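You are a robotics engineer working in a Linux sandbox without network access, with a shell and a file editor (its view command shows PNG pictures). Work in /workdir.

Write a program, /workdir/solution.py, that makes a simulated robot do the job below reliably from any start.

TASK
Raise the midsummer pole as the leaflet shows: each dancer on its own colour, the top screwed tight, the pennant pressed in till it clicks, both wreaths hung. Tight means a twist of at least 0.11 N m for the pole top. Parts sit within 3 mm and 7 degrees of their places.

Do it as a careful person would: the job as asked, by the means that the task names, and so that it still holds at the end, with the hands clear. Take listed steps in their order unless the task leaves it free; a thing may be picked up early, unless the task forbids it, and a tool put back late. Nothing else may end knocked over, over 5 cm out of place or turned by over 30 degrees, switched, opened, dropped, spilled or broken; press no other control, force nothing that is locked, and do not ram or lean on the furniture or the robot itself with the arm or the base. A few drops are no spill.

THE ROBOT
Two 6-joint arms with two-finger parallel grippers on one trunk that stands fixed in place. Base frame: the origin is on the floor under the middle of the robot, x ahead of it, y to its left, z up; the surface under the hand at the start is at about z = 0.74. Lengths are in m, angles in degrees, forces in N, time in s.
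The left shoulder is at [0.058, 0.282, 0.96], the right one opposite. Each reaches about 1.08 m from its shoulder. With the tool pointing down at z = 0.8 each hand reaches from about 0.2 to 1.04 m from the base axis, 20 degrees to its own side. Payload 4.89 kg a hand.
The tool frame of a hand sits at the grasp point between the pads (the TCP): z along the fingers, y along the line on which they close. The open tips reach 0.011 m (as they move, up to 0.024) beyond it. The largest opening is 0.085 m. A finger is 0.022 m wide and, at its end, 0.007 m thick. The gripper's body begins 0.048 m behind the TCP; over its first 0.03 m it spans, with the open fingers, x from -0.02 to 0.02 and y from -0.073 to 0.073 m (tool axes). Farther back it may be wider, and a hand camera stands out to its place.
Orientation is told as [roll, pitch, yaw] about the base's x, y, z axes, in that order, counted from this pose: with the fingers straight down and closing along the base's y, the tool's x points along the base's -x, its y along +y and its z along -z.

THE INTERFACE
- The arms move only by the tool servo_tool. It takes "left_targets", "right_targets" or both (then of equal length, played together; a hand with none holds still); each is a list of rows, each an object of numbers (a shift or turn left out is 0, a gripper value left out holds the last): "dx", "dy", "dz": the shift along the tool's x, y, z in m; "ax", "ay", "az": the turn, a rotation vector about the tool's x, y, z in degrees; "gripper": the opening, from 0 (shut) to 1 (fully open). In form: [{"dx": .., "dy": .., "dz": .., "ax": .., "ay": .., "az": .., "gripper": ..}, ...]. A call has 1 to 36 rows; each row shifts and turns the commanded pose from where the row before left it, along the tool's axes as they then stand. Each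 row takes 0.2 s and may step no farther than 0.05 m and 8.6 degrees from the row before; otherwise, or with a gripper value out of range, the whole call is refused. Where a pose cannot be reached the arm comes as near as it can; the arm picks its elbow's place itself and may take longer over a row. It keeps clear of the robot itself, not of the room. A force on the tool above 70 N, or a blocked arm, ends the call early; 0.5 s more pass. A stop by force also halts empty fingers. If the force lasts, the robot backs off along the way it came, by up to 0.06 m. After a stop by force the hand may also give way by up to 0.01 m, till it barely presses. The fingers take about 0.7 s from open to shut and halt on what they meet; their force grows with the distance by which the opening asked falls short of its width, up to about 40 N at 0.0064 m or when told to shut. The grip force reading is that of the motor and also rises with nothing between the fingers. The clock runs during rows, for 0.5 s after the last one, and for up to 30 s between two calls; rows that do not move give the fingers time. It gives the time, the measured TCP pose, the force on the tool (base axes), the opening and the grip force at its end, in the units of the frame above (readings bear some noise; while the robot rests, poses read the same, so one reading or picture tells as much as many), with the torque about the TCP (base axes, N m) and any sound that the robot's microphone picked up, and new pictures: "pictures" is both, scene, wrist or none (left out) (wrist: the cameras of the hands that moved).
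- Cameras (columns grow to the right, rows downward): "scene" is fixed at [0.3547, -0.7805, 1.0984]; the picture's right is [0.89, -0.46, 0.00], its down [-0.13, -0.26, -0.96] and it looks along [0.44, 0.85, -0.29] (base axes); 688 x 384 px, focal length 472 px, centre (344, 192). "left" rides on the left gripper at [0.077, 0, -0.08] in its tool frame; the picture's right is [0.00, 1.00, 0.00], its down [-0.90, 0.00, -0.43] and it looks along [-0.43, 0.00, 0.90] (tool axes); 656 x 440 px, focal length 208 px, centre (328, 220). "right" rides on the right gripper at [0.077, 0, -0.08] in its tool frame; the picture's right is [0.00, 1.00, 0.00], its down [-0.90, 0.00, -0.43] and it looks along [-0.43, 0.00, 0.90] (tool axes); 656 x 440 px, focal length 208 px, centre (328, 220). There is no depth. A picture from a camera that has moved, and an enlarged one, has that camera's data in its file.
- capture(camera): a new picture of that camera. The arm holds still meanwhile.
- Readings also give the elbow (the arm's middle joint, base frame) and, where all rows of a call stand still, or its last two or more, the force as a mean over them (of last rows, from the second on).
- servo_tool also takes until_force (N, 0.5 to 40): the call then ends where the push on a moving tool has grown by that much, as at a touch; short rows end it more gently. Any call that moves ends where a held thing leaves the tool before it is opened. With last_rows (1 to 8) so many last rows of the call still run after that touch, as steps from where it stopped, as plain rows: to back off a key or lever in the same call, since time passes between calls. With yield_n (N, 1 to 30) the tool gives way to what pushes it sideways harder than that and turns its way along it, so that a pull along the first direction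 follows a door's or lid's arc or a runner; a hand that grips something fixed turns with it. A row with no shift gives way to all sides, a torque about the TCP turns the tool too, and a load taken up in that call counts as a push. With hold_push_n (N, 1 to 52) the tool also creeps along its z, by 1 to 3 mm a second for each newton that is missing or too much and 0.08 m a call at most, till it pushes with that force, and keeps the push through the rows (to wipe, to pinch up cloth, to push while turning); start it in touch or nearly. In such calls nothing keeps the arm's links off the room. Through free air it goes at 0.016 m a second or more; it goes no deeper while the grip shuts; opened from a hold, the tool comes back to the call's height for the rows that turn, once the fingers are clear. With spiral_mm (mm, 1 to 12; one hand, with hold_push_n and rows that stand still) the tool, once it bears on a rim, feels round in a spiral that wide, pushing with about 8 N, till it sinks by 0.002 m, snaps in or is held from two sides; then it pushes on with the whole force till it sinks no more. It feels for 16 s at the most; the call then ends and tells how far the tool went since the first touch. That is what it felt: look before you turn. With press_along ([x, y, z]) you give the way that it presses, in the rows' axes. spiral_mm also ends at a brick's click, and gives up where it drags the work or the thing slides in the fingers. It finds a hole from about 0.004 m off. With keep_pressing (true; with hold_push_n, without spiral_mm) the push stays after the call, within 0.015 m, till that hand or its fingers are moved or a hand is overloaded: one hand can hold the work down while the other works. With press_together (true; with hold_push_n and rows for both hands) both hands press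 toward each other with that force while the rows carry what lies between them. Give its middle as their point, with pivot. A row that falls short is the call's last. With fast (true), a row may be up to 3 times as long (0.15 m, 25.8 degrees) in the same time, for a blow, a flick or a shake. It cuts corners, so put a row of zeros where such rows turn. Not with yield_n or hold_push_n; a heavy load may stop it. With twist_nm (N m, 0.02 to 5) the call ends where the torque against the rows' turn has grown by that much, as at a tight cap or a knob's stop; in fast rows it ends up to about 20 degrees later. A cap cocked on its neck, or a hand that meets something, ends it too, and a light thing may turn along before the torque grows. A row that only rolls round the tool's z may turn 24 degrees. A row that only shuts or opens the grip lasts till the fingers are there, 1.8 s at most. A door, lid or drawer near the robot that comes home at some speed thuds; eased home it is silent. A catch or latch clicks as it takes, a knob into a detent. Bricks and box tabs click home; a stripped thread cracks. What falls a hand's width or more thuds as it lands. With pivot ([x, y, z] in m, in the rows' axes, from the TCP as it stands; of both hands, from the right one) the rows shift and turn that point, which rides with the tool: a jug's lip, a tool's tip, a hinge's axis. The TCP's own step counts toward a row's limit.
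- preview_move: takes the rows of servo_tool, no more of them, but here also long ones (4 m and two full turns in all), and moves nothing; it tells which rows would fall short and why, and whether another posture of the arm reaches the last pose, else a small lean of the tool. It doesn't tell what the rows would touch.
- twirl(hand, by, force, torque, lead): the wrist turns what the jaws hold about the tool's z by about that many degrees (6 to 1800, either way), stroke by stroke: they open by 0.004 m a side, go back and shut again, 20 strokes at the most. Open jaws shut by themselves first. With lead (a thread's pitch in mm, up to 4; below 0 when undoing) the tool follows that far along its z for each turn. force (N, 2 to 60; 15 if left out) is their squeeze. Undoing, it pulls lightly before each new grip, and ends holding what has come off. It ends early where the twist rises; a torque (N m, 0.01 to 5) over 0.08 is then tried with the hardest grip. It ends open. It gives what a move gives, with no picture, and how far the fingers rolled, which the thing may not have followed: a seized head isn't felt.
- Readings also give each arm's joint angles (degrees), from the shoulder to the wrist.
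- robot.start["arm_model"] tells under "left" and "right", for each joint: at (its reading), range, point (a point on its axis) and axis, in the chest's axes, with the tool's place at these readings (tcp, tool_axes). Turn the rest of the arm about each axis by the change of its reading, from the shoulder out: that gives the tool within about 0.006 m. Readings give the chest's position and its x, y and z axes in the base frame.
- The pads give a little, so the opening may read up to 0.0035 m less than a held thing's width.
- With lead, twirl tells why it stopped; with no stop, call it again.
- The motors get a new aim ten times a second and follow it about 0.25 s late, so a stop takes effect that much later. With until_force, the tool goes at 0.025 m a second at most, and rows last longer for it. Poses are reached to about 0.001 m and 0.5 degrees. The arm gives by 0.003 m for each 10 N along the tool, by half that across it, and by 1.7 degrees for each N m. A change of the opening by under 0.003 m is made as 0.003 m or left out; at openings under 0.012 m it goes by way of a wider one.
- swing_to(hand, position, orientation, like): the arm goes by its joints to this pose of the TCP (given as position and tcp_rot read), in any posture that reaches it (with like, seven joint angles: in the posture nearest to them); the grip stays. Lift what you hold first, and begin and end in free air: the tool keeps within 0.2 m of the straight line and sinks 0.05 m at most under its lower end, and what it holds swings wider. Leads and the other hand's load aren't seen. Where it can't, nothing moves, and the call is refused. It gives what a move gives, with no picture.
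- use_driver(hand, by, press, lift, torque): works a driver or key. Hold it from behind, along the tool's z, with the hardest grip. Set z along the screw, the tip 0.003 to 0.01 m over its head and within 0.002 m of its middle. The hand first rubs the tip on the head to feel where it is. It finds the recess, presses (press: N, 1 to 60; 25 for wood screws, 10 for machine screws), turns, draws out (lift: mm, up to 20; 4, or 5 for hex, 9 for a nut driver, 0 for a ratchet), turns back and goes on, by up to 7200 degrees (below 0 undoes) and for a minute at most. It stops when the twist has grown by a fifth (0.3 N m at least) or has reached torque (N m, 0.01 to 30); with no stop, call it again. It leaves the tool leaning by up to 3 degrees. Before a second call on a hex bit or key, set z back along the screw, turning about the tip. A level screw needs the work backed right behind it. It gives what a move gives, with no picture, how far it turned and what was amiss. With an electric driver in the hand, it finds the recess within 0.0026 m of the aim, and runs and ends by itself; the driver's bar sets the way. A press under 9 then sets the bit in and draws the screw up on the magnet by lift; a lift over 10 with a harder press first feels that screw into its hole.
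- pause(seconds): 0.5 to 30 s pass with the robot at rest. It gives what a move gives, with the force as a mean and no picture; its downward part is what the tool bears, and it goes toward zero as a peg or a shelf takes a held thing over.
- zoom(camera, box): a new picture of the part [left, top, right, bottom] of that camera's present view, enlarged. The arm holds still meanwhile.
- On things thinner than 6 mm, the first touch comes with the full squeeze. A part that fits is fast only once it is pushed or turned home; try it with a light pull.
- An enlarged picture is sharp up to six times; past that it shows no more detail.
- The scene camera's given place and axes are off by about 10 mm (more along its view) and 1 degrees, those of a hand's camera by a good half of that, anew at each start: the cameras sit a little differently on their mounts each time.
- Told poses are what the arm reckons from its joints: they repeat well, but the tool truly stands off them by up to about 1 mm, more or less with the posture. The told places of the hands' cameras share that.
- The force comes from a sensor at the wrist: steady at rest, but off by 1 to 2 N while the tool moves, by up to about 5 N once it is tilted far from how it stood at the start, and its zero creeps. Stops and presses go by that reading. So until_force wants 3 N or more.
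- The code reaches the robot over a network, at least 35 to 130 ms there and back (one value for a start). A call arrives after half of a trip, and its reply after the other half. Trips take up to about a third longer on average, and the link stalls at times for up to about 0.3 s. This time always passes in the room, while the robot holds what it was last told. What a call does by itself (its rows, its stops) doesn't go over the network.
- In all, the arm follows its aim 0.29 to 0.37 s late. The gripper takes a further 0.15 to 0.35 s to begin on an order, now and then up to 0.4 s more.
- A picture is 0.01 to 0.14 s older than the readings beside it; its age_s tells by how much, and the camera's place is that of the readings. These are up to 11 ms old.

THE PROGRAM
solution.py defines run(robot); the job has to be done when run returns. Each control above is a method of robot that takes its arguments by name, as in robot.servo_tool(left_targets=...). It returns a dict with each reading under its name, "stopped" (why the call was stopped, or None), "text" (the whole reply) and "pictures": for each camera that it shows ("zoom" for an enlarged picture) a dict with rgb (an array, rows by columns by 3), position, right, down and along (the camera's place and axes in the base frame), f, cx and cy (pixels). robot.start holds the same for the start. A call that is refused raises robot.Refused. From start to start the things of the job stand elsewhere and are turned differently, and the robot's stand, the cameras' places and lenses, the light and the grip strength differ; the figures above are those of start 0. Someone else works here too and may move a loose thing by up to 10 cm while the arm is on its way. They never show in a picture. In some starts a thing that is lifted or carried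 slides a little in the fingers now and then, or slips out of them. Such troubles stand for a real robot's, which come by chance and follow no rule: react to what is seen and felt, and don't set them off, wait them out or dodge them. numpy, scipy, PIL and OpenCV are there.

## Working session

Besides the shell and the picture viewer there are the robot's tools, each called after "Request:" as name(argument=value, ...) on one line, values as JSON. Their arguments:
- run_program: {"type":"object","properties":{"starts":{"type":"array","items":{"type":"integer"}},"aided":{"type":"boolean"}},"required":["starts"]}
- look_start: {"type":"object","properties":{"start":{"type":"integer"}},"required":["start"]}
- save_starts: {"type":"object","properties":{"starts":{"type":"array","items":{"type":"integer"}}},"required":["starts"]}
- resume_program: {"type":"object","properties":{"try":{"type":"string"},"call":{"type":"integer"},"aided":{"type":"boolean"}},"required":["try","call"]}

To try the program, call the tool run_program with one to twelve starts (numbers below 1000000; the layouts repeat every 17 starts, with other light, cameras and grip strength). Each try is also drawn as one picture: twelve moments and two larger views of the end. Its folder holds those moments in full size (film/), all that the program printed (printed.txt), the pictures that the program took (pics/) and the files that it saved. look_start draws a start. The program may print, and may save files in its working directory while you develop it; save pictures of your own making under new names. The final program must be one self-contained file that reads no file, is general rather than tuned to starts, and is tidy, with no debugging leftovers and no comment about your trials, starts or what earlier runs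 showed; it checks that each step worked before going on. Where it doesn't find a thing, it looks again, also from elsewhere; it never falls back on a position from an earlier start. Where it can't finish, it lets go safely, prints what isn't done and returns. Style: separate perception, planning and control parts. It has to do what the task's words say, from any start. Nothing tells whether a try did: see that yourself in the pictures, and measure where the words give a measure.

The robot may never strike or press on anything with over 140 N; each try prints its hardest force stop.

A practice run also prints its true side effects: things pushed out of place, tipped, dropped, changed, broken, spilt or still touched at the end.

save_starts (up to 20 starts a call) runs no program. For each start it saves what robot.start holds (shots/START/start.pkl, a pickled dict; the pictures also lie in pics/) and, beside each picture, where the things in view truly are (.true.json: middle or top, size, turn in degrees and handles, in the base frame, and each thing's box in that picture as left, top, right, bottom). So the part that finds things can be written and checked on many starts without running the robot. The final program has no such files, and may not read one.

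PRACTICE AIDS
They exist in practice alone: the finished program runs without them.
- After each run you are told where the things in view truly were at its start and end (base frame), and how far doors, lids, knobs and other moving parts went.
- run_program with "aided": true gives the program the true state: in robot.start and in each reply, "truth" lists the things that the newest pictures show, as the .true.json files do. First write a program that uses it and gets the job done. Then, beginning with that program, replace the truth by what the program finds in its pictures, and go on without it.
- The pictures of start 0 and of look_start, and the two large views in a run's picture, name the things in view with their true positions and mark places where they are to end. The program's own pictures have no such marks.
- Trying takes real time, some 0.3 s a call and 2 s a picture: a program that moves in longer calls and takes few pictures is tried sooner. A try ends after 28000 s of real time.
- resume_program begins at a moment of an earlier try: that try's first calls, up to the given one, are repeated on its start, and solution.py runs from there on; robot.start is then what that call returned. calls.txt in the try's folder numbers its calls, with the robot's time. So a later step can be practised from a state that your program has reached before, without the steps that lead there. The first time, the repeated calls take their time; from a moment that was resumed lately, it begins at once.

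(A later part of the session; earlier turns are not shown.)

```bash
cd /workdir && cat src/c2_table.py src/f_control.py
```

```text
# =============================================================================
# THE PARTS: how each lies about, how it may be held, and where it belongs
# =============================================================================
Grip = namedtuple("Grip", "tool width cost point")      # tool pose and point of touch, both in the part's frame
TIP_GAP = 0.0015                                        # between a finger's corner and what lies under it
CAMERA = pose((0.0765, 0, -0.08), axes_from((-0.4292, 0, 0.9032), (-0.9032, 0, -0.4292)))   # as built, tool frame


def grips_at(point, closing, approach, width, depth, cost, aside=0.0):
    """The two grips, camera to either side, whose tips reach depth beyond the point."""
    place = point + approach * (depth - tip_reach(width)) + aside * np.cross(closing, approach)
    return [Grip(pose(place, axes_from(approach, way * closing)), width, cost, point) for way in (1, -1)]


def flat_grips(point, closing, down, width, floor, tilts, cost=0.0):
    """Grips, tilted about the closing line, on a part whose point lies only floor above the ground."""
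    grips = []
    for tilt in tilts:
        aside, slant = np.clip(0.0003 * tilt, -0.007, 0.007), np.radians(abs(tilt))
        depth = (floor - TIP_GAP - (0.011 - abs(aside)) * np.sin(slant)) / np.cos(slant)
        grips += grips_at(point, closing, turn(closing, tilt) @ down, width, depth, cost + abs(tilt) / 10, aside)
    return grips


def round_grips(width, ways, count=12, first=0.0):
    """Grips from all round on a turned part; ways lists (tilt from its axis, height, depth, cost).

    Those cost more in which the camera would see the part end-on."""
    grips = []
    for (tilt, height, depth, cost), index in itertools.product(ways, range(count)):
        closing = level(first + 360 * index / count)
        both = grips_at(height * Z, closing, turn(closing, tilt) @ -Z, width, depth, cost)
        grips += [grip._replace(cost=cost + 2.5 * (abs(unit(grip.tool[:3, :3] @ CAMERA[:3, 3])[2]) > 0.9))
                  for grip in (both if tilt else both[:1])]
    return grips


def end_grips(length):
    """Grips by both ends on a turned part that lies on its side."""
    return flat_grips(length / 2 * Z, Z, turn(Y, -3) @ X, length, 0.0105, (0, 15, -15, 30, -30, 45, -45), 2)


def resting(model, rot=np.eye(3), lift=0.0):
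    """The model, so turned, with its middle over the origin and its lowest point at lift."""
    middle = rot @ model.centre
    return pose((-middle[0], -middle[1], lift - (model.points @ rot[2]).min()), rot)


def levelled(frame):
    """The pose spun about its own z, so that its y is level."""
    return pose(frame[:3, 3], axes_from(frame[:3, 2], Y if abs(frame[2, 2]) > 0.9 else np.cross(Z, frame[:3, 2])))


def spins(count):
    return [pose(rot=turn(Z, 360 * index / count)) for index in range(count)]


class Part:
    """What is known of a thing beforehand."""

    def __init__(self, model, key):
        self.model = model
        self.key = key                  # the paint by which it is sought
        self.laid = [resting(model)]    # how it is laid out for the job
        self.fallen = []                # how else it may come to lie
        self.grips = []                 # by which it can be fitted
        self.spare_grips = []           # by which it can only be moved about
        self.lying_grips = None         # both kinds, for when it lies on its side: they refer to its levelled pose
        self.twins = spins(1)           # the turns that leave it the same
        self.looks = spins(1)           # those of them that change its pattern
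        self.parent, self.seat = None, None
        self.entry = 0.0                # the length of the straight move into its seat
        self.stiff = 0.0                # how much of that, at the end, takes force
        self.play = 0.0014              # about how far off it may be and still go in

    @property
    def round(self):
        return len(self.twins) > 4

    def lying(self, slope, angles=(0,), lift=0.0):
        return [resting(self.model, turn(Y, slope) @ turn(Z, angle), lift) for angle in angles]

    def squared(self, frame):
        """The pose to which the grips refer: that of a round part is levelled."""
        return levelled(frame) if self.round else frame

    def grips_for(self, frame):
        """The grips for fitting, and the spare ones, for the part at that pose."""
        if self.lying_grips is None or frame[2, 2] > 0.7:
            return self.grips, self.spare_grips
        spin = inverse(frame) @ levelled(frame)
        return [[grip._replace(tool=spin @ grip.tool) for grip in grips] for grips in self.lying_grips]

    def nearest(self, frame, goal, any_spin=False):
        """Of the poses that are the same as goal for this part, the one that is turned least from frame."""
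        if self.round or any_spin:
            return pose(goal[:3, 3], turn_onto(frame[:3, 2], goal[:3, 2]) @ frame[:3, :3])
        return min((goal @ twin for twin in self.twins), key=lambda same: gap(frame, same)[1])


def foot_part():
    part = Part(foot_model(), "purple")
    pegs = [PEG_RING * level(angle) + (FOOT_TOP + 0.006) * Z for angle in PEG_ANGLES]
    for a, b in zip(pegs, pegs[1:] + pegs[:1]):
        part.grips += flat_grips((a + b) / 2, unit(b - a), -Z, 0.0701, 0.006, (0, 10, -10, 20, -20))
    return part


def dancer_part(colour, angle):
    part = Part(dancer_model(colour), "skin" if colour == "white" else colour)
    part.fallen, part.twins = part.lying(92), spins(12)
    part.grips = round_grips(0.0228, ((0, 0.017, 0.0094, 0), (15, 0.017, 0.008, 0.7), (30, 0.017, 0.007, 1.5),
                                      (45, 0.013, 0.003, 3)))
    part.spare_grips = end_grips(0.052) + round_grips(0.0228, ((70, 0.016, 0.005, 2), (90, 0.016, 0.009, 1)))
    part.spare_grips += round_grips(0.0228, ((38, 0.02, 0.008, 3), (46, 0.022, 0.008, 3.5), (55, 0.022, 0.008, 4)), 24)
    part.spare_grips += round_grips(0.0178, [(tilt, 0.043, 0.004, 4.5) for tilt in (36, 42, 48, 55, 62)], 24)
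    part.parent, part.seat, part.entry = "foot", pose(PEG_RING * level(angle) + FOOT_TOP * Z), PEG_TOP - FOOT_TOP
    return part


def pole_part():
    part = Part(pole_model(), "brass")
    part.laid, part.twins = [resting(part.model, lift=0.0065)], spins(2)
    part.fallen = part.lying(90.4, (0, 45, 90, 135), -0.001)
    part.grips = round_grips(0.0204, ((0, 0.143, 0.0174, 0), (20, 0.143, 0.012, 1.5), (45, 0.135, 0.0015, 4),
                                      (70, 0.135, 0.005, 4)), 16, 11.25)
    part.lying_grips = [[grip for height, cost in places
                         for grip in flat_grips(height * Z, Y, X, 0.0204, 0.0095, tilts, cost)]
                        for places, tilts in ((((0.135, 0), (0.11, 1)), (0, 15, 30, 40, 48)),
                                              (((0.09, 0), (0.06, 1.5), (0.12, 1.5), (0.15, 3)), (0, 20, -20)))]
    part.parent, part.seat, part.entry = "foot", pose((FOOT_TOP - TENON) * Z), TENON
    return part


def crossbar_part():
    part = Part(crossbar_model(), "brass")
    part.twins, tilts = spins(2), (0, 15, -15, 30, -30)
    part.grips = flat_grips(0.006 * Z, Y, -Z, 0.0199, 0.0055, tilts)
    for along in (0.03, -0.03, 0.05, -0.05):
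        part.spare_grips += flat_grips(0.006 * Z + along * X, Y, -Z, 0.0199, 0.0055, tilts, 40 * abs(along))
    part.parent, part.seat, part.entry = "pole", pose(SHOULDER * Z), STUD_TOP - SHOULDER
    return part


def top_part():
    part = Part(top_model(), "brass")
    part.laid, part.fallen = part.lying(94, (0, 60, 120)), [resting(part.model)]
    part.twins, part.looks = spins(12), spins(6)[:3]
    part.grips = round_grips(0.0259, ((0, 0.012, 0.0074, 0), (20, 0.012, 0.006, 1), (48, 0.012, 0.0035, 2),
                                      (66, 0.013, 0.006, 2), (86, 0.014, 0.009, 2)))
    part.spare_grips = end_grips(TOP_HEIGHT) + round_grips(0.0259, ((106, 0.013, 0.006, 2), (126, 0.012, 0.004, 3)))
    height = SHOULDER + BAR_THICK + THREAD_START
    part.parent, part.seat, part.entry = "pole", pose(height * Z), STUD_TOP - height
    return part


def pennant_part():
    part = Part(pennant_model(), "blue")
    part.laid, part.fallen = [resting(part.model, turn(Y, 2.1), 0.0059)], part.lying(89, (90, 270))
    part.grips = flat_grips(0.04 * Z, Y, -Z, 0.006, 0.0185, (0, 15, -15))
    for down in (Y, -Y):
        part.grips += flat_grips(0.0175 * Z, X, down, 0.006, 0.0034, (0,), 3)
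    part.parent, part.seat, part.entry = "top", pose((TOP_HEIGHT - SOCKET) * Z), SOCKET
    part.stiff, part.play = 0.006, 0.0011
    return part


def wreath_part():
    part = Part(wreath_model(), "yellow")
    part.laid, part.twins = [resting(part.model, turn(X, 86), -0.0015)], spins(2)
    for bore in (X, -X):
        down, middle = turn(bore, -4) @ np.cross(Z, bore), np.zeros(3)
        part.grips += flat_grips(middle, bore, down, 0.056, 0.006, (0, -10, -20))
        for angle in (0, 22.5, -22.5, 45, -45):
            part.spare_grips += flat_grips(middle, turn(down, angle) @ bore, down, 0.056, 0.006,
                                           (0, 10, -10, 20, -20, 30, -30, 40, -40), abs(angle) / 45)
        for angle in range(45, 316, 45):
            out = turn(down, angle) @ np.cross(bore, down)
            part.spare_grips += flat_grips(0.0212 * out, out, down, 0.0135, 0.006, (0,), 3)
    part.parent, part.seat = "crossbar", pose((HOOK, 0, BAR_THICK / 2 - EYE))
    part.entry, part.play = PIN_END - HOOK + 0.004, 0.002
    return part


FIXTURES = {"leaflet": Part(leaflet_model(), "green"), "rack": Part(rack_model(), "brown"),
            "stand": Part(stand_model(), "brown"), "feeder": Part(feeder_model(), "slate")}
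DANCERS = {colour + " dancer": dancer_part(colour, angle) for colour, angle in zip(COLOURS, PEG_ANGLES)}
WREATHS = dict.fromkeys(("left wreath", "right wreath"), wreath_part())
PARTS = {**FIXTURES, "foot": foot_part(), **DANCERS, "pole": pole_part(), "crossbar": crossbar_part(),
         "top": top_part(), "pennant": pennant_part(), **WREATHS}
ORDER = [name for name, part in PARTS.items() if part.parent]
POLE_HOLDS = round_grips(0.0204, ((70, 0.115, 0.0124, 0), (58, 0.112, 0.0124, 1)), 16, 11.25)
SCREW_GRIP = PARTS["top"].grips[0]
TURN_GRIP = round_grips(0.0228, ((0, 0.018, 0.002, 0),))[0]     # on a fitted dancer, high above its neighbours


# =============================================================================
# CONTROL: moving and gripping
# =============================================================================
STRIDE, SWING = 0.04, 8.0       # the most that one row shifts and turns in free air


class Mishap(Exception):
    """A step did not go as it should."""


def eased(way, pace):
    """Poses, one for each row, that follow a line of poses and start and stop gently."""
    steps = [max(moved / STRIDE, turning / SWING) / pace + 1e-9 for moved, turning in map(gap, way, way[1:])]
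    marks = np.r_[0, np.cumsum(steps)]
    if marks[-1] < 0.05:
        return way[-1:]
    count = int(np.ceil(marks[-1])) + 3
    speeds = np.minimum(1, (np.minimum(np.arange(count), np.arange(count)[::-1]) + 0.5) / 3)
    along = np.interp(np.cumsum(speeds) / speeds.sum() * marks[-1], marks, np.arange(len(way)))
    indices = np.minimum(along.astype(int), len(way) - 2)
    return [between(way[index], way[index + 1], at - index) for index, at in zip(indices, along)]


class Hand:
    """An arm with its gripper."""

    def __init__(self, robot, side, readings):
        self.robot, self.side = robot, side
        self.readings = readings            # the robot's last reply, shared by both hands
        self.errors = np.zeros(6)           # of the joints' readings
        self.aim = self.tool                # the commanded pose
        self.holds, self.held = None, None  # the name of the lifted part, and its pose in the tool's frame
        self.way_out = None                 # while the fingers are round a thing: how wide to open, how far to back

    def read(self, name):
        return np.array(self.readings[f"{self.side}_{name}"], float)

    @property
    def tool(self):
        rot = Rotation.from_euler("xyz", self.read("tcp_rot"), degrees=True).as_matrix()
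        return corrected(self.side, pose(self.read("position"), rot @ DOWN), self.errors)

    @property
    def opening(self):
        return float(self.read("opening"))

    @property
    def roll(self):
        """The last joint's angle, counted about the tool's z."""
        return -SIDES[self.side] * float(self.read("joint angles")[-1])

    def heard(self, *sounds):
        lines = [line for line in self.readings["text"].split("\n") if line.startswith("heard")]
        return any(sound in line for sound in sounds for line in lines)

    def send(self, rows, **options):
        """Plays the rows; tells whether the robot stopped before their end."""
        self.readings.update(self.robot.servo_tool(**{self.side + "_targets": rows}, **options))
        stopped = bool(self.readings["stopped"])
        if stopped and self.holds and not options:
            self.readings.update(self.robot.pause(seconds=1.5))
        if stopped or "hold_push_n" in options:
            self.aim = self.tool
        if self.holds and self.opening < 0.002:
            name, self.holds, self.way_out = self.holds, None, None
            raise Mishap(f"the {name} slipped out of the fingers")
        return stopped

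    def play(self, poses, **options):
        """Takes the tool through the poses, one in each row; tells whether it was stopped."""
        for first in range(0, len(poses), 36):
            rows = []
            for there in poses[first:first + 36]:
                step, self.aim = inverse(self.aim) @ there, there
                values = np.r_[step[:3, 3], turn_vector(step[:3, :3])]
                rows.append(dict(zip(("dx", "dy", "dz", "ax", "ay", "az"), map(float, values))))
            if self.send(rows, **options):
                return True
        return False

    def follow(self, legs, pace=1.0):
        """Moves through free air along legs, each a list of poses, and comes to rest."""
        poses = [self.aim]
        for leg in legs:
            poses += eased(poses[-1:] + leg, pace)
        goal = poses[-1]
        stopped = self.play(poses[1:] + [goal] * 2)
        distance, angle = gap(self.tool, goal)
        if stopped or distance > 0.008 or angle > 5:
            self.aim = self.tool
            raise Mishap(f"the {self.side} arm was held up")
        if distance > 0.001 or angle > 0.8:
            self.aim = self.tool
            self.play([goal] * 2)

    def move(self, goal, pace=0.5):
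        self.follow([[goal]], pace)

    def trim(self, goal):
        """Moves to a near pose, and takes out what the arm falls short of it."""
        self.move(goal, 0.25)
        for _ in range(3):
            distance, angle = gap(self.tool, goal)
            if 0.0004 < distance < 0.008 or 0.3 < angle < 5:
                self.play([goal @ inverse(self.tool) @ self.aim] * 2)

    def feel(self, shift, force, step=0.004):
        """Moves straight on till something pushes back with that force; tells whether it did."""
        count = int(norm(shift) / step) + 1
        poses = [shifted(self.aim, shift * (index + 1) / count) for index in range(count)]
        return self.play(poses, until_force=force)

    def rest(self):
        self.play([self.aim] * 2)

    def pressing(self, way, force):
        return dict(hold_push_n=force, press_along=[float(value) for value in way @ self.aim[:3, :3]])

    def spiral(self, way):
        """Feels round for the hole on whose rim the held part bears."""
        self.play([self.aim] * 2, spiral_mm=3.5, **self.pressing(way, 8))

    def waggle(self, way, centre, angle):
        """Turns the held part about its way in, pressing lightly, so that a square tenon may find its hole."""
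        self.play([turned(self.aim, turn(way, angle * share), centre) for share in (0, 0, 1 / 3, 2 / 3, 1, 1, 1)],
                  **self.pressing(way, 5))

    def open(self, width):
        self.holds = None
        self.send([{"gripper": min(width / OPEN, 1.0)}])

    def shut(self):
        self.send([{"gripper": 0.0}])

    def let_go(self):
        """Opens the fingers, and draws them back from what they are round."""
        (width, back), self.way_out = self.way_out, None
        self.open(width)
        self.move(backed(self.aim, back), 0.3)

    def roll_by(self, angle, step, **options):
        """Rolls the tool about its z; tells whether it was stopped."""
        count = int(abs(angle) / step) + 1
        poses = [self.aim @ pose(rot=turn(Z, angle * (index + 1) / count)) for index in range(count)]
        return self.play(poses, **options)
```

```bash
cd /workdir && cat src/d_vision.py
```

```text
# =============================================================================
# PERCEPTION: pictures, colours, and the fitting of models to pictures
# =============================================================================
# Each paint as (log red/green, log blue/green, log brightness) against the table top, and its spread.
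SHADES = np.array([
    [(-0.34, -0.33, -0.62), (0.14, 0.17, 0.55)],    # green
    [(-0.40, -0.29, -0.88), (0.19, 0.20, 0.55)],    # leaf
    [(0.08, -0.15, -0.12), (0.07, 0.12, 0.35)],     # wood
    [(0.18, -0.66, -0.50), (0.16, 0.38, 0.55)],     # brass
    [(-0.20, -0.20, -1.80), (0.35, 0.35, 0.65)],    # dark
    [(0.15, -0.09, -0.08), (0.09, 0.13, 0.35)],     # skin
    [(1.00, -0.03, -0.78), (0.32, 0.25, 0.45)],     # red
    [(-0.44, 0.58, -0.72), (0.27, 0.22, 0.45)],     # blue
    [(0.16, -1.00, -0.32), (0.12, 0.38, 0.38)],     # yellow
    [(0.29, 0.70, -0.68), (0.18, 0.24, 0.45)],      # purple
    [(-0.02, 0.06, 0.03), (0.06, 0.08, 0.34)],      # white
    [(0.32, -0.30, -0.65), (0.14, 0.20, 0.45)],     # brown
    [(-0.10, 0.17, -1.26), (0.16, 0.22, 0.55)],     # slate
    [(0.00, 0.00, -9.00), (0.10, 0.10, 0.10)],      # hidden
])


def shade_of(rgb):
    """Colours that are already divided by the table's colour, as shades."""
    logs = np.log(np.maximum(rgb, 0) + 0.04)
    bright = np.log(np.maximum(rgb.mean(axis=-1), 0) + 0.04)
    return np.stack([logs[..., 0] - logs[..., 1], logs[..., 2] - logs[..., 1], bright], axis=-1)


def likeness(shade, paint, gloom=0.0):
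    """From 0 to 1: how well a shade goes with a paint (an index, or an array of them) that may lie in gloom."""
    miss = shade - SHADES[paint, 0]
    miss[..., 2] -= np.clip(miss[..., 2], -gloom, 0)
    return np.exp(-0.5 * np.maximum(((miss / SHADES[paint, 1]) ** 2).sum(axis=-1) - 2.0, 0))


def tint_of(rgb):
    """How a colour stands out from the table top and its shadows; strong colours are toned down."""
    tint = shade_of(rgb)
    tint[..., 2] = 0.35 * np.minimum(tint[..., 2] + 0.25, 0)
    return tint / np.sqrt(np.linalg.norm(tint, axis=-1, keepdims=True) + 0.15)


def paint_colours(paints):
    """The colours of paints against the table top; -1 is the table itself."""
    shade = np.where(np.asarray(paints)[..., None] < 0, 0.0, SHADES[paints, 0])
    rgb = np.exp(shade[..., [0, 2, 1]] * [1, 0, 1])
    return np.maximum(rgb / rgb.mean(axis=-1, keepdims=True) * np.exp(shade[..., 2:]) - 0.04, 0)


def exposure(rgb):
    """How bright the table top comes out in a picture that is divided by its usual colour."""
    shade = shade_of(rgb[::6, ::6])
    plain = (np.abs(shade[..., 0]) < 0.08) & (np.abs(shade[..., 1]) < 0.1) & (shade[..., 2] > -0.7)
    return float(np.clip(np.exp(np.median(shade[plain][:, 2])), 0.7, 1.4)) if plain.mean() > 0.1 else 1.0


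class View:
    """A picture with the pose of the camera that took it."""

    def __init__(self, picture, camera, table_colour):
        self.rgb = np.asarray(picture["rgb"], np.float32)[..., :3] / np.asarray(table_colour, np.float32)
        self.rgb /= exposure(self.rgb)
        self.f = picture["f"]
        self.middle = np.array([picture["cx"], picture["cy"]])
        self.size = np.array(self.rgb.shape[1::-1])
        self.camera = camera
        self.side, self.tool = None, None       # the hand that bears the camera, and its pose
        self.in_hand = []           # (model, pose) of its fingers and of what they hold
        self.screens = []           # (model, pose) of all things that may hide what is sought
        self.gloom = 0.0            # how much darker than in the open what is sought may be (log)
        self.blurred, self.tints, self.explained = {}, None, set()

    @property
    def eye(self):
        return self.camera[:3, 3]

    def project(self, points):
        """Pixels and depths of points in the base frame."""
        local = (np.asarray(points) - self.eye) @ self.camera[:3, :3]
        return self.f * local[..., :2] / np.maximum(local[..., 2:], 1e-3) + self.middle, local[..., 2]

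    def rays(self, pixels):
        flat = (np.asarray(pixels, float) - self.middle) / self.f
        return np.concatenate([flat, np.ones_like(flat[..., :1])], axis=-1) @ self.camera[:3, :3].T

    def on_level(self, pixels, height):
        """Where the rays through pixels meet a level plane."""
        rays = self.rays(pixels)
        return self.eye + rays * ((height - self.eye[2]) / np.minimum(rays[..., 2:], -1e-3))

    def within(self, pixels, margin=1.0):
        return ((pixels > margin) & (pixels < self.size - margin)).all(axis=-1)

    def colours(self, pixels, blur=0.0):
        blur = round(blur * 2) / 2
        if blur not in self.blurred:
            self.blurred[blur] = cv2.GaussianBlur(self.rgb, (0, 0), blur) if blur else self.rgb
        image = self.blurred[blur]
        spot = np.clip(pixels - 0.5, 0, self.size - 1.001)
        col, row = spot[..., 0].astype(int), spot[..., 1].astype(int)
        u, v = (spot[..., 0] - col)[..., None], (spot[..., 1] - row)[..., None]
        return ((image[row, col] * (1 - u) + image[row, col + 1] * u) * (1 - v)
                + (image[row + 1, col] * (1 - u) + image[row + 1, col + 1] * u) * v)


def cast(view, things, pixels):
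    """Depth and paint of the nearest of the posed models at each pixel (inf and -1 where there is none)."""
    depths, paints = np.full(len(pixels), np.inf), np.full(len(pixels), -1)
    for model, frame in things:
        spots, depth = view.project(apply(frame, model.points))
        if not len(pixels) or (spots.min(0) > pixels.max(0)).any() or (spots.max(0) < pixels.min(0)).any():
            continue
        facing = ((apply(inverse(frame), view.eye) - model.middles) * model.normals).sum(axis=1) > 0
        shown = np.flatnonzero(facing & (depth[model.faces] > 0.004).all(axis=1))
        corners = spots[model.faces[shown]]
        low, high = corners.min(axis=1), corners.max(axis=1)
        u, v = pixels[:, :1], pixels[:, 1:]
        pixel, face = np.nonzero((u >= low[:, 0]) & (u <= high[:, 0]) & (v >= low[:, 1]) & (v <= high[:, 1]))
        to = corners[face] - pixels[pixel, None]
        ahead, behind = np.roll(to, -1, axis=1), np.roll(to, 1, axis=1)
        shares = ahead[..., 0] * behind[..., 1] - ahead[..., 1] * behind[..., 0]
        total = shares.sum(axis=1, keepdims=True)
        shares = shares / np.where(np.abs(total) < 1e-9, np.nan, total)
        hit = (shares >= -1e-6).all(axis=1)
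        pixel, face = pixel[hit], shown[face[hit]]
        found = 1 / (shares[hit] / depth[model.faces[face]]).sum(axis=1)
        nearer = np.flatnonzero(found < depths[pixel])
        nearer = nearer[np.argsort(-found[nearer])]
        depths[pixel[nearer]], paints[pixel[nearer]] = found[nearer], model.paints[face[nearer]]
    return depths, paints


def outline(view, model, frame, count=260):
    """Visible points on the model's outlines and colour borders.

    Gives the points (model frame), their pixels, the outward normals there and the paints within and without."""
    facing = ((apply(inverse(frame), view.eye) - model.middles) * model.normals).sum(axis=1) > 0
    one, other = model.edge_faces.T
    border = facing[one] & facing[other] & ((model.paints[one] != model.paints[other]) | (one == other))
    edges = np.flatnonzero((facing[one] != facing[other]) | border)
    ends = model.points[model.edges[edges]]
    spots, _ = view.project(apply(frame, ends))
    along = spots[:, 1] - spots[:, 0]
    lengths = np.linalg.norm(along, axis=1) * view.within(spots, -0.5 * view.size.max()).any(axis=1) + 1e-9
    count = int(np.clip(lengths.sum() / 2, 1, count))
    marks = (np.arange(count) + 0.5) / count * lengths.sum()
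    which = np.searchsorted(np.cumsum(lengths), marks)
    share = 1 - (np.cumsum(lengths)[which] - marks) / lengths[which]
    points = ends[which, 0] + share[:, None] * (ends[which, 1] - ends[which, 0])
    pixels, depths = view.project(apply(frame, points))
    normals = along[which, ::-1] * [1, -1] / lengths[which, None]
    step = 0.00035 * view.f / np.maximum(depths, 0.01)[:, None] * normals
    hits, paints = cast(view, [(model, frame)], np.vstack([pixels - step, pixels + step]))
    hits, paints = hits.reshape(2, -1), paints.reshape(2, -1)
    flip = np.abs(hits[1] - depths) < np.abs(hits[0] - depths)
    normals[flip] *= -1
    inner, outer = np.where(flip, paints[::-1], paints)
    good = (inner != outer) & (inner >= 0) & (hits.min(axis=0) > depths - 0.004) & view.within(pixels, 3)
    good &= (inner != PAINT["hidden"]) & (outer != PAINT["hidden"]) & (depths > 0.02)
    if view.screens:
        around = np.vstack([pixels + 0.0015 * view.f / np.maximum(depths, 0.01)[:, None] * way
                            for way in ((1, 0), (-1, 0), (0, 1), (0, -1))])
        good &= cast(view, view.screens, around)[0].reshape(4, -1).min(axis=0) > depths + 0.004
    return points[good], pixels[good], normals[good], inner[good], outer[good]


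def find_edges(view, pixels, normals, inner, outer, reach):
    """Seeks, along each normal, the step between the two paints. Gives offsets (px) and their merits."""
    stride = max(0.5, reach / 12)
    side = 5 if stride < 0.75 else 3
    count = int(np.ceil(reach / stride)) + side
    offsets = np.arange(-count, count + 1) * stride
    spots = pixels[:, None] + offsets[None, :, None] * normals[:, None]
    tangents = (normals[:, ::-1] * [1, -1])[:, None] * max(1.0, stride)
    profile = sum(view.colours(spots + way * tangents, 0.5 * stride if stride > 1 else 0) for way in (-1, 0, 1)) / 3
    windows = np.lib.stride_tricks.sliding_window_view(profile, 2 * side + 1, axis=1)
    before, after = windows[..., :side // 2 + 1].mean(axis=-1), windows[..., -(side // 2 + 1):].mean(axis=-1)
    shade_in, shade_out = shade_of(before), shade_of(after)
    contrast = np.linalg.norm((shade_in - shade_out) * [2.5, 2.5, 1.0], axis=-1)
    across = unit_rows(before - after)
    slope = ((windows[..., side - 1] - windows[..., side + 1]) * across).sum(axis=-1)
    merit = likeness(shade_in, inner[:, None], view.gloom) * (1.3 - likeness(shade_out, inner[:, None], view.gloom))
    merit *= np.where(outer[:, None] < 0, 1.0, likeness(shade_out, outer[:, None], view.gloom))
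    merit *= contrast / (contrast + 0.35) * view.within(spots[:, side:-side])
    centres = offsets[side:-side]
    sharp = np.sqrt(np.clip(slope / np.maximum(np.linalg.norm(before - after, axis=-1), 0.08), 0, 1))
    best = np.argmax(merit * sharp * np.exp(-0.5 * (centres / reach) ** 2), axis=1)
    rows = np.arange(len(best))
    fall = -np.diff(np.einsum("nck,nc->nk", windows[rows, best], across[rows, best]), axis=1)
    fall = np.maximum(fall - 0.3 * fall.max(axis=1, keepdims=True), 0) + 1e-9
    fine = (fall * (np.arange(2 * side) - side + 0.5)).sum(axis=1) / fall.sum(axis=1) * stride
    return centres[best] + fine, merit[rows, best]


def unit_rows(vectors):
    return vectors / np.maximum(np.linalg.norm(vectors, axis=-1, keepdims=True), 1e-9)


def match(view, model, frame, reach):
    """Model points, the edge pixels found for them within reach (m), normals and merits."""
    points, pixels, normals, inner, outer = outline(view, model, frame)
    if not len(points):
        return points, pixels, normals, np.zeros(0)
    scale = view.f / max(view.project(apply(frame, points))[1].mean(), 0.02)
    offsets, merits = find_edges(view, pixels, normals, inner, outer, max(1.5, reach * scale))
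    return points, pixels + offsets[:, None] * normals, normals, np.where(merits > 0.08, merits, 0)


class Fit:
    """A model's pose, the share of its outline that was found in place, and how much the pictures resemble it."""

    def __init__(self, frame, support, score):
        self.frame, self.support, self.score = frame, support, score
        self.proof = 0.0        # the support, with each point of the outline counted by how much it tells
        self.facing = None      # of a dancer: the heading in which it looks


def fit(views, model, frame, spread, reaches=(0.006, 0.003, 0.0015, 0.0008, 0.0005), axes=np.eye(3), pivot=None,
        spin=0.0):
    """Fits the model's pose to the views.

    spread says how far the pose may be off: three shifts (m) and three turns (degrees) along axes, about pivot.
    spin is a further turn about the model's own z."""
    pivot = apply(frame, model.centre) if pivot is None else pivot
    spread = np.maximum(np.r_[spread[:3], np.radians(spread[3:]), np.radians(spin)], 1e-7)
    change, now = np.zeros(7), frame
    for reach in reaches:
        matches = [(view, *match(view, model, now, reach)) for view in views]
        if sum(np.count_nonzero(found[-1]) for found in matches) < 8:
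            return Fit(now, 0.0, 0.0)
        for _ in range(4):
            slopes, misses, merits, slack = [], [], [], []
            for view, points, edges, normals, merit in matches:
                world = apply(now, points)
                pixels, depths = view.project(world)
                pull = np.c_[normals, -(normals * (pixels - view.middle)).sum(axis=1) / view.f] @ view.camera[:3, :3].T
                slopes.append(np.c_[pull @ axes, np.cross(world - pivot - axes @ change[:3], pull) @ axes,
                                    np.cross(world - now[:3, 3], pull) @ now[:3, 2]])
                misses.append(((edges - pixels) * normals).sum(axis=1) * depths / view.f)
                merits.append(merit)
                slack.append(np.maximum(0.4 * reach, 0.5 * depths / view.f))
            slopes, misses, merits, slack = map(np.concatenate, (slopes, misses, merits, slack))
            weights = merits / (1 + (misses / slack) ** 2) ** 2 / (2 * slack) ** 2
            normal = slopes.T @ (slopes * weights[:, None]) + np.diag(spread ** -2)
            change += np.linalg.solve(normal, slopes.T @ (weights * misses) - change / spread ** 2)
            now = shifted(turned(frame, turn(np.degrees(axes @ change[3:6])), pivot), axes @ change[:3])
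            now = now @ pose(rot=turn(Z, np.degrees(change[6])))
    in_place = (merits > 0) & (np.abs(misses) < np.maximum(1.6 * slack, 0.0004))
    found = Fit(now, float(in_place.mean()), resemblance(views, model, now))
    leverage = (np.linalg.qr(np.vstack([slopes[:, :6], np.diag([0.1] * 3 + [0.003] * 3)]))[0][:-6] ** 2).sum(axis=1)
    found.proof = float(np.average(in_place, weights=leverage))
    return found


def resemblance(views, model, frame):
    """Up to 1: how well the model explains what stands out from the known things; nan if it is out of sight."""
    agree = total = seen = 0.0
    for view in views:
        pixels, depths = view.project(apply(frame, model.points))
        if depths.min() < 0.02:
            continue
        scale = view.f / depths.mean()
        low, high = np.clip([pixels.min(axis=0) - 0.005 * scale, pixels.max(axis=0) + 0.005 * scale], 0, view.size)
        step = max(0.001 * scale, 1.0, np.sqrt(np.prod(high - low) / 4000))
        grid = np.stack(np.meshgrid(*(np.arange(a, b, step) for a, b in zip(low, high))), axis=-1)
        if min(grid.shape[:2]) < 4:
            continue
        (depth, paint), (other_depth, other_paint) = (
            [out.reshape(grid.shape[:2]) for out in cast(view, things, grid.reshape(-1, 2))]
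            for things in ([(model, frame)], view.screens))
        shows = depth < other_depth + 0.001
        shows &= np.isfinite(depth)
        both = np.where(shows, paint, other_paint)
        margin = np.ones((2 * int(0.003 * scale / step + 1) + 1,) * 2)
        used = (cv2.dilate(shows.astype(np.uint8), margin) > 0) & (shows | ~np.isfinite(depth))
        used &= cv2.dilate((both == PAINT["hidden"]).astype(np.uint8), np.ones((3, 3))) == 0
        drawn, known = (tint_of(cv2.GaussianBlur(paint_colours(paints), (0, 0), max(0.7, 1.2 / step)))
                        for paints in (both, np.where(shows & (other_paint == PAINT["hidden"]), -1, other_paint)))
        drawn, shown = (drawn - known)[used], (tint_of(view.colours(grid, min(0.6 * step, 4))) - known)[used]
        area = (step / scale) ** 2
        agree += 2 * area * (drawn * shown).sum()
        total += area * (drawn ** 2 + shown ** 2).sum()
        seen = max(seen, area * (used & shows).sum())
    return agree / total if seen > 0.04 * model.areas.sum() else np.nan


def blank_known(view):
    """Works out the view's tints, and blanks them where they are those of the known things."""
    known = {(id(model), (inverse(view.camera) @ frame).tobytes()): (model, frame) for model, frame in view.screens}
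    if view.tints is None or view.explained - set(known):
        view.tints, view.explained = tint_of(cv2.GaussianBlur(view.rgb, (0, 0), 0.7)), set()
    for model, frame in (thing for mark, thing in known.items() if mark not in view.explained):
        pixels = view.project(apply(frame, model.points))[0]
        low, high = np.clip([pixels.min(axis=0) - 3, pixels.max(axis=0) + 3], 0, view.size).astype(int)
        if (high - low).min() > 3:
            grid = np.stack(np.meshgrid(*(np.arange(a, b, 2) + 1.0 for a, b in zip(low, high))), axis=-1)
            lots = np.array_split(grid.reshape(-1, 2), grid.size // 8000 + 1)
            paints = np.concatenate([cast(view, [(model, frame)], lot)[1] for lot in lots]).reshape(grid.shape[:2])
            tints = view.tints[low[1]:high[1], low[0]:high[0]]
            for paint in np.unique(paints[paints >= 0]):
                where = cv2.dilate(np.kron(paints == paint, np.ones((2, 2))).astype(np.uint8), np.ones((5, 5))) > 0
                alike = tints @ unit(tint_of(paint_colours(paint))) > 0.8 * np.linalg.norm(tints, axis=-1)
                tints[where[:len(tints), :tints.shape[1]] & (alike | (paint == PAINT["hidden"]))] = 0
    view.explained = set(known)


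def probes(model, rest, count):
    """A few spots of each paint of a resting model, and some just off its surface: points, normals, paints."""
    points, normals = apply(rest, model.spots), model.normals[model.spot_faces] @ rest[:3, :3].T
    paints = model.paints[model.spot_faces]
    usable = (normals[:, 2] > -0.4) & (paints != PAINT["hidden"])
    weights = np.cumsum(usable / np.sqrt(np.bincount(paints)[paints]))
    on = np.searchsorted(weights, (np.arange(count) + 0.5) / count * weights[-1])
    beside = points + 0.004 * normals
    off = np.flatnonzero(usable & (normals[:, 2] < 0.7) & (cKDTree(points).query(beside)[0] > 0.0035))
    off = off[np.linspace(0, len(off) - 1, min(count // 2, len(off))).astype(int)]
    return np.r_[points[on], beside[off]], normals[np.r_[on, off]], np.r_[paints[on], np.full(len(off), -1)]


def agreement(view, points, normals, paints, places, yaws):
    """A quick resemblance, from probes alone, for many places and yaws at once."""
    turns = Rotation.from_euler("z", yaws[:, None], degrees=True).as_matrix()
    pixels = view.project(places[:, None] + points @ turns.transpose(0, 2, 1))[0]
    facing = np.einsum("nk,nkd->nd", unit_rows(view.eye - places - points.mean(axis=0) * Z), turns) @ normals.T
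    weights = np.maximum(np.where(paints < 0, 1.5 - 3 * np.abs(facing), facing), 0)
    col, row = np.moveaxis(np.clip(pixels, 0, view.size - 1).astype(int), -1, 0)
    shown, drawn = view.tints[row, col] * view.within(pixels)[..., None], tint_of(paint_colours(paints))
    agree = np.einsum("nk,nkd,kd->n", weights, shown, drawn)
    return 2 * agree / (np.einsum("nk,nkd,nkd->n", weights, shown, shown) + weights @ (drawn ** 2).sum(axis=1) + 1e-6)


def best_by_cell(places, scores, cell, each, count):
    """Indices of the best scores, with only so many from each cell of the table."""
    cells = np.round(places[:, :2] / cell) @ [1, 1e4]
    order = np.lexsort((-scores, cells))
    order = order[np.arange(len(order)) - np.searchsorted(cells[order], cells[order]) < each]
    return order[np.argsort(-scores[order])[:count]]


def proposals(view, model, rest, key, allowed, grain):
    """Poses, with their quick scores, that put a spot of the key paint on a pixel of about that colour."""
    keyed = np.flatnonzero(model.paints[model.spot_faces] == PAINT[key])
    points = apply(rest, model.spots[keyed])
    anchor = points[np.argmax(model.normals[model.spot_faces[keyed]] @ rest[2, :3] + 20 * points[:, 2])]
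    sought = tint_of(paint_colours(PAINT[key]))
    along = view.tints @ unit(sought)
    like = (along > 0.45 * norm(sought)) & (along > 0.85 * np.linalg.norm(view.tints, axis=-1))
    ground = view.on_level(np.argwhere(like)[:, ::-1] + 0.5, anchor[2])
    ground = ground[np.unique(np.round(ground[:, :2] / grain) @ [1, 1e4], return_index=True)[1]]
    ground = ground[allowed(ground)]
    if not len(ground):
        return []
    steps = int(np.clip(1.2 * np.pi * np.linalg.norm(apply(rest, model.points)[:, :2], axis=1).max() / grain, 8, 90))
    circle = np.arange(steps) * 360 / steps
    places = (ground[:, None] - np.array([turn(Z, yaw) @ anchor for yaw in circle])).reshape(-1, 3)
    yaws = np.tile(circle, len(ground))
    for count, each, keep in ((20, 60, 2500), (160, 2, 40)):
        probed = probes(model, rest, count)
        scores = np.concatenate([agreement(view, *probed, places[at:at + 5000], yaws[at:at + 5000])
                                 for at in range(0, len(places), 5000)])
        best = best_by_cell(places, scores, 5 * grain, each, keep)
        places, yaws, scores = places[best], yaws[best], scores[best]
    return [(score, pose(place, turn(Z, yaw)) @ rest) for score, place, yaw in zip(scores, places, yaws)]


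def distinct(model, entries, spacing, count):
    """The best of the (score, pose) entries, leaving out those that are close to a better one."""
    kept, marks = [], np.zeros((0, 8, 3))
    for score, frame in sorted(entries, key=lambda entry: -entry[0]):
        mark = apply(frame, model.spots[::len(model.spots) // 8][:8])
        if len(kept) < count and (np.linalg.norm(marks - mark, axis=-1).max(axis=-1) > spacing).all():
            kept.append((score, frame))
            marks = np.vstack([marks, mark[None]])
    return kept


def search(views, model, rests, key, allowed, grain=0.003):
    """The likeliest poses, best first, of a model that rests in one of the given ways and may be turned at will."""
    for view in views:
        blank_known(view)
    entries = [entry for view, rest in itertools.product(views, rests)
               for entry in proposals(view, model, rest, key, allowed, grain)]
    entries = distinct(model, entries, grain, 400)
    places = np.array([apply(frame, model.centre) for _, frame in entries]).reshape(-1, 3)
    chosen = best_by_cell(places, np.array([score for score, _ in entries]), 15 * grain, 4, 30)
    entries = [(np.nan_to_num(resemblance(views, model, entries[index][1])), entries[index][1]) for index in chosen]
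    return distinct(model, entries, 4 * grain, 8)
```

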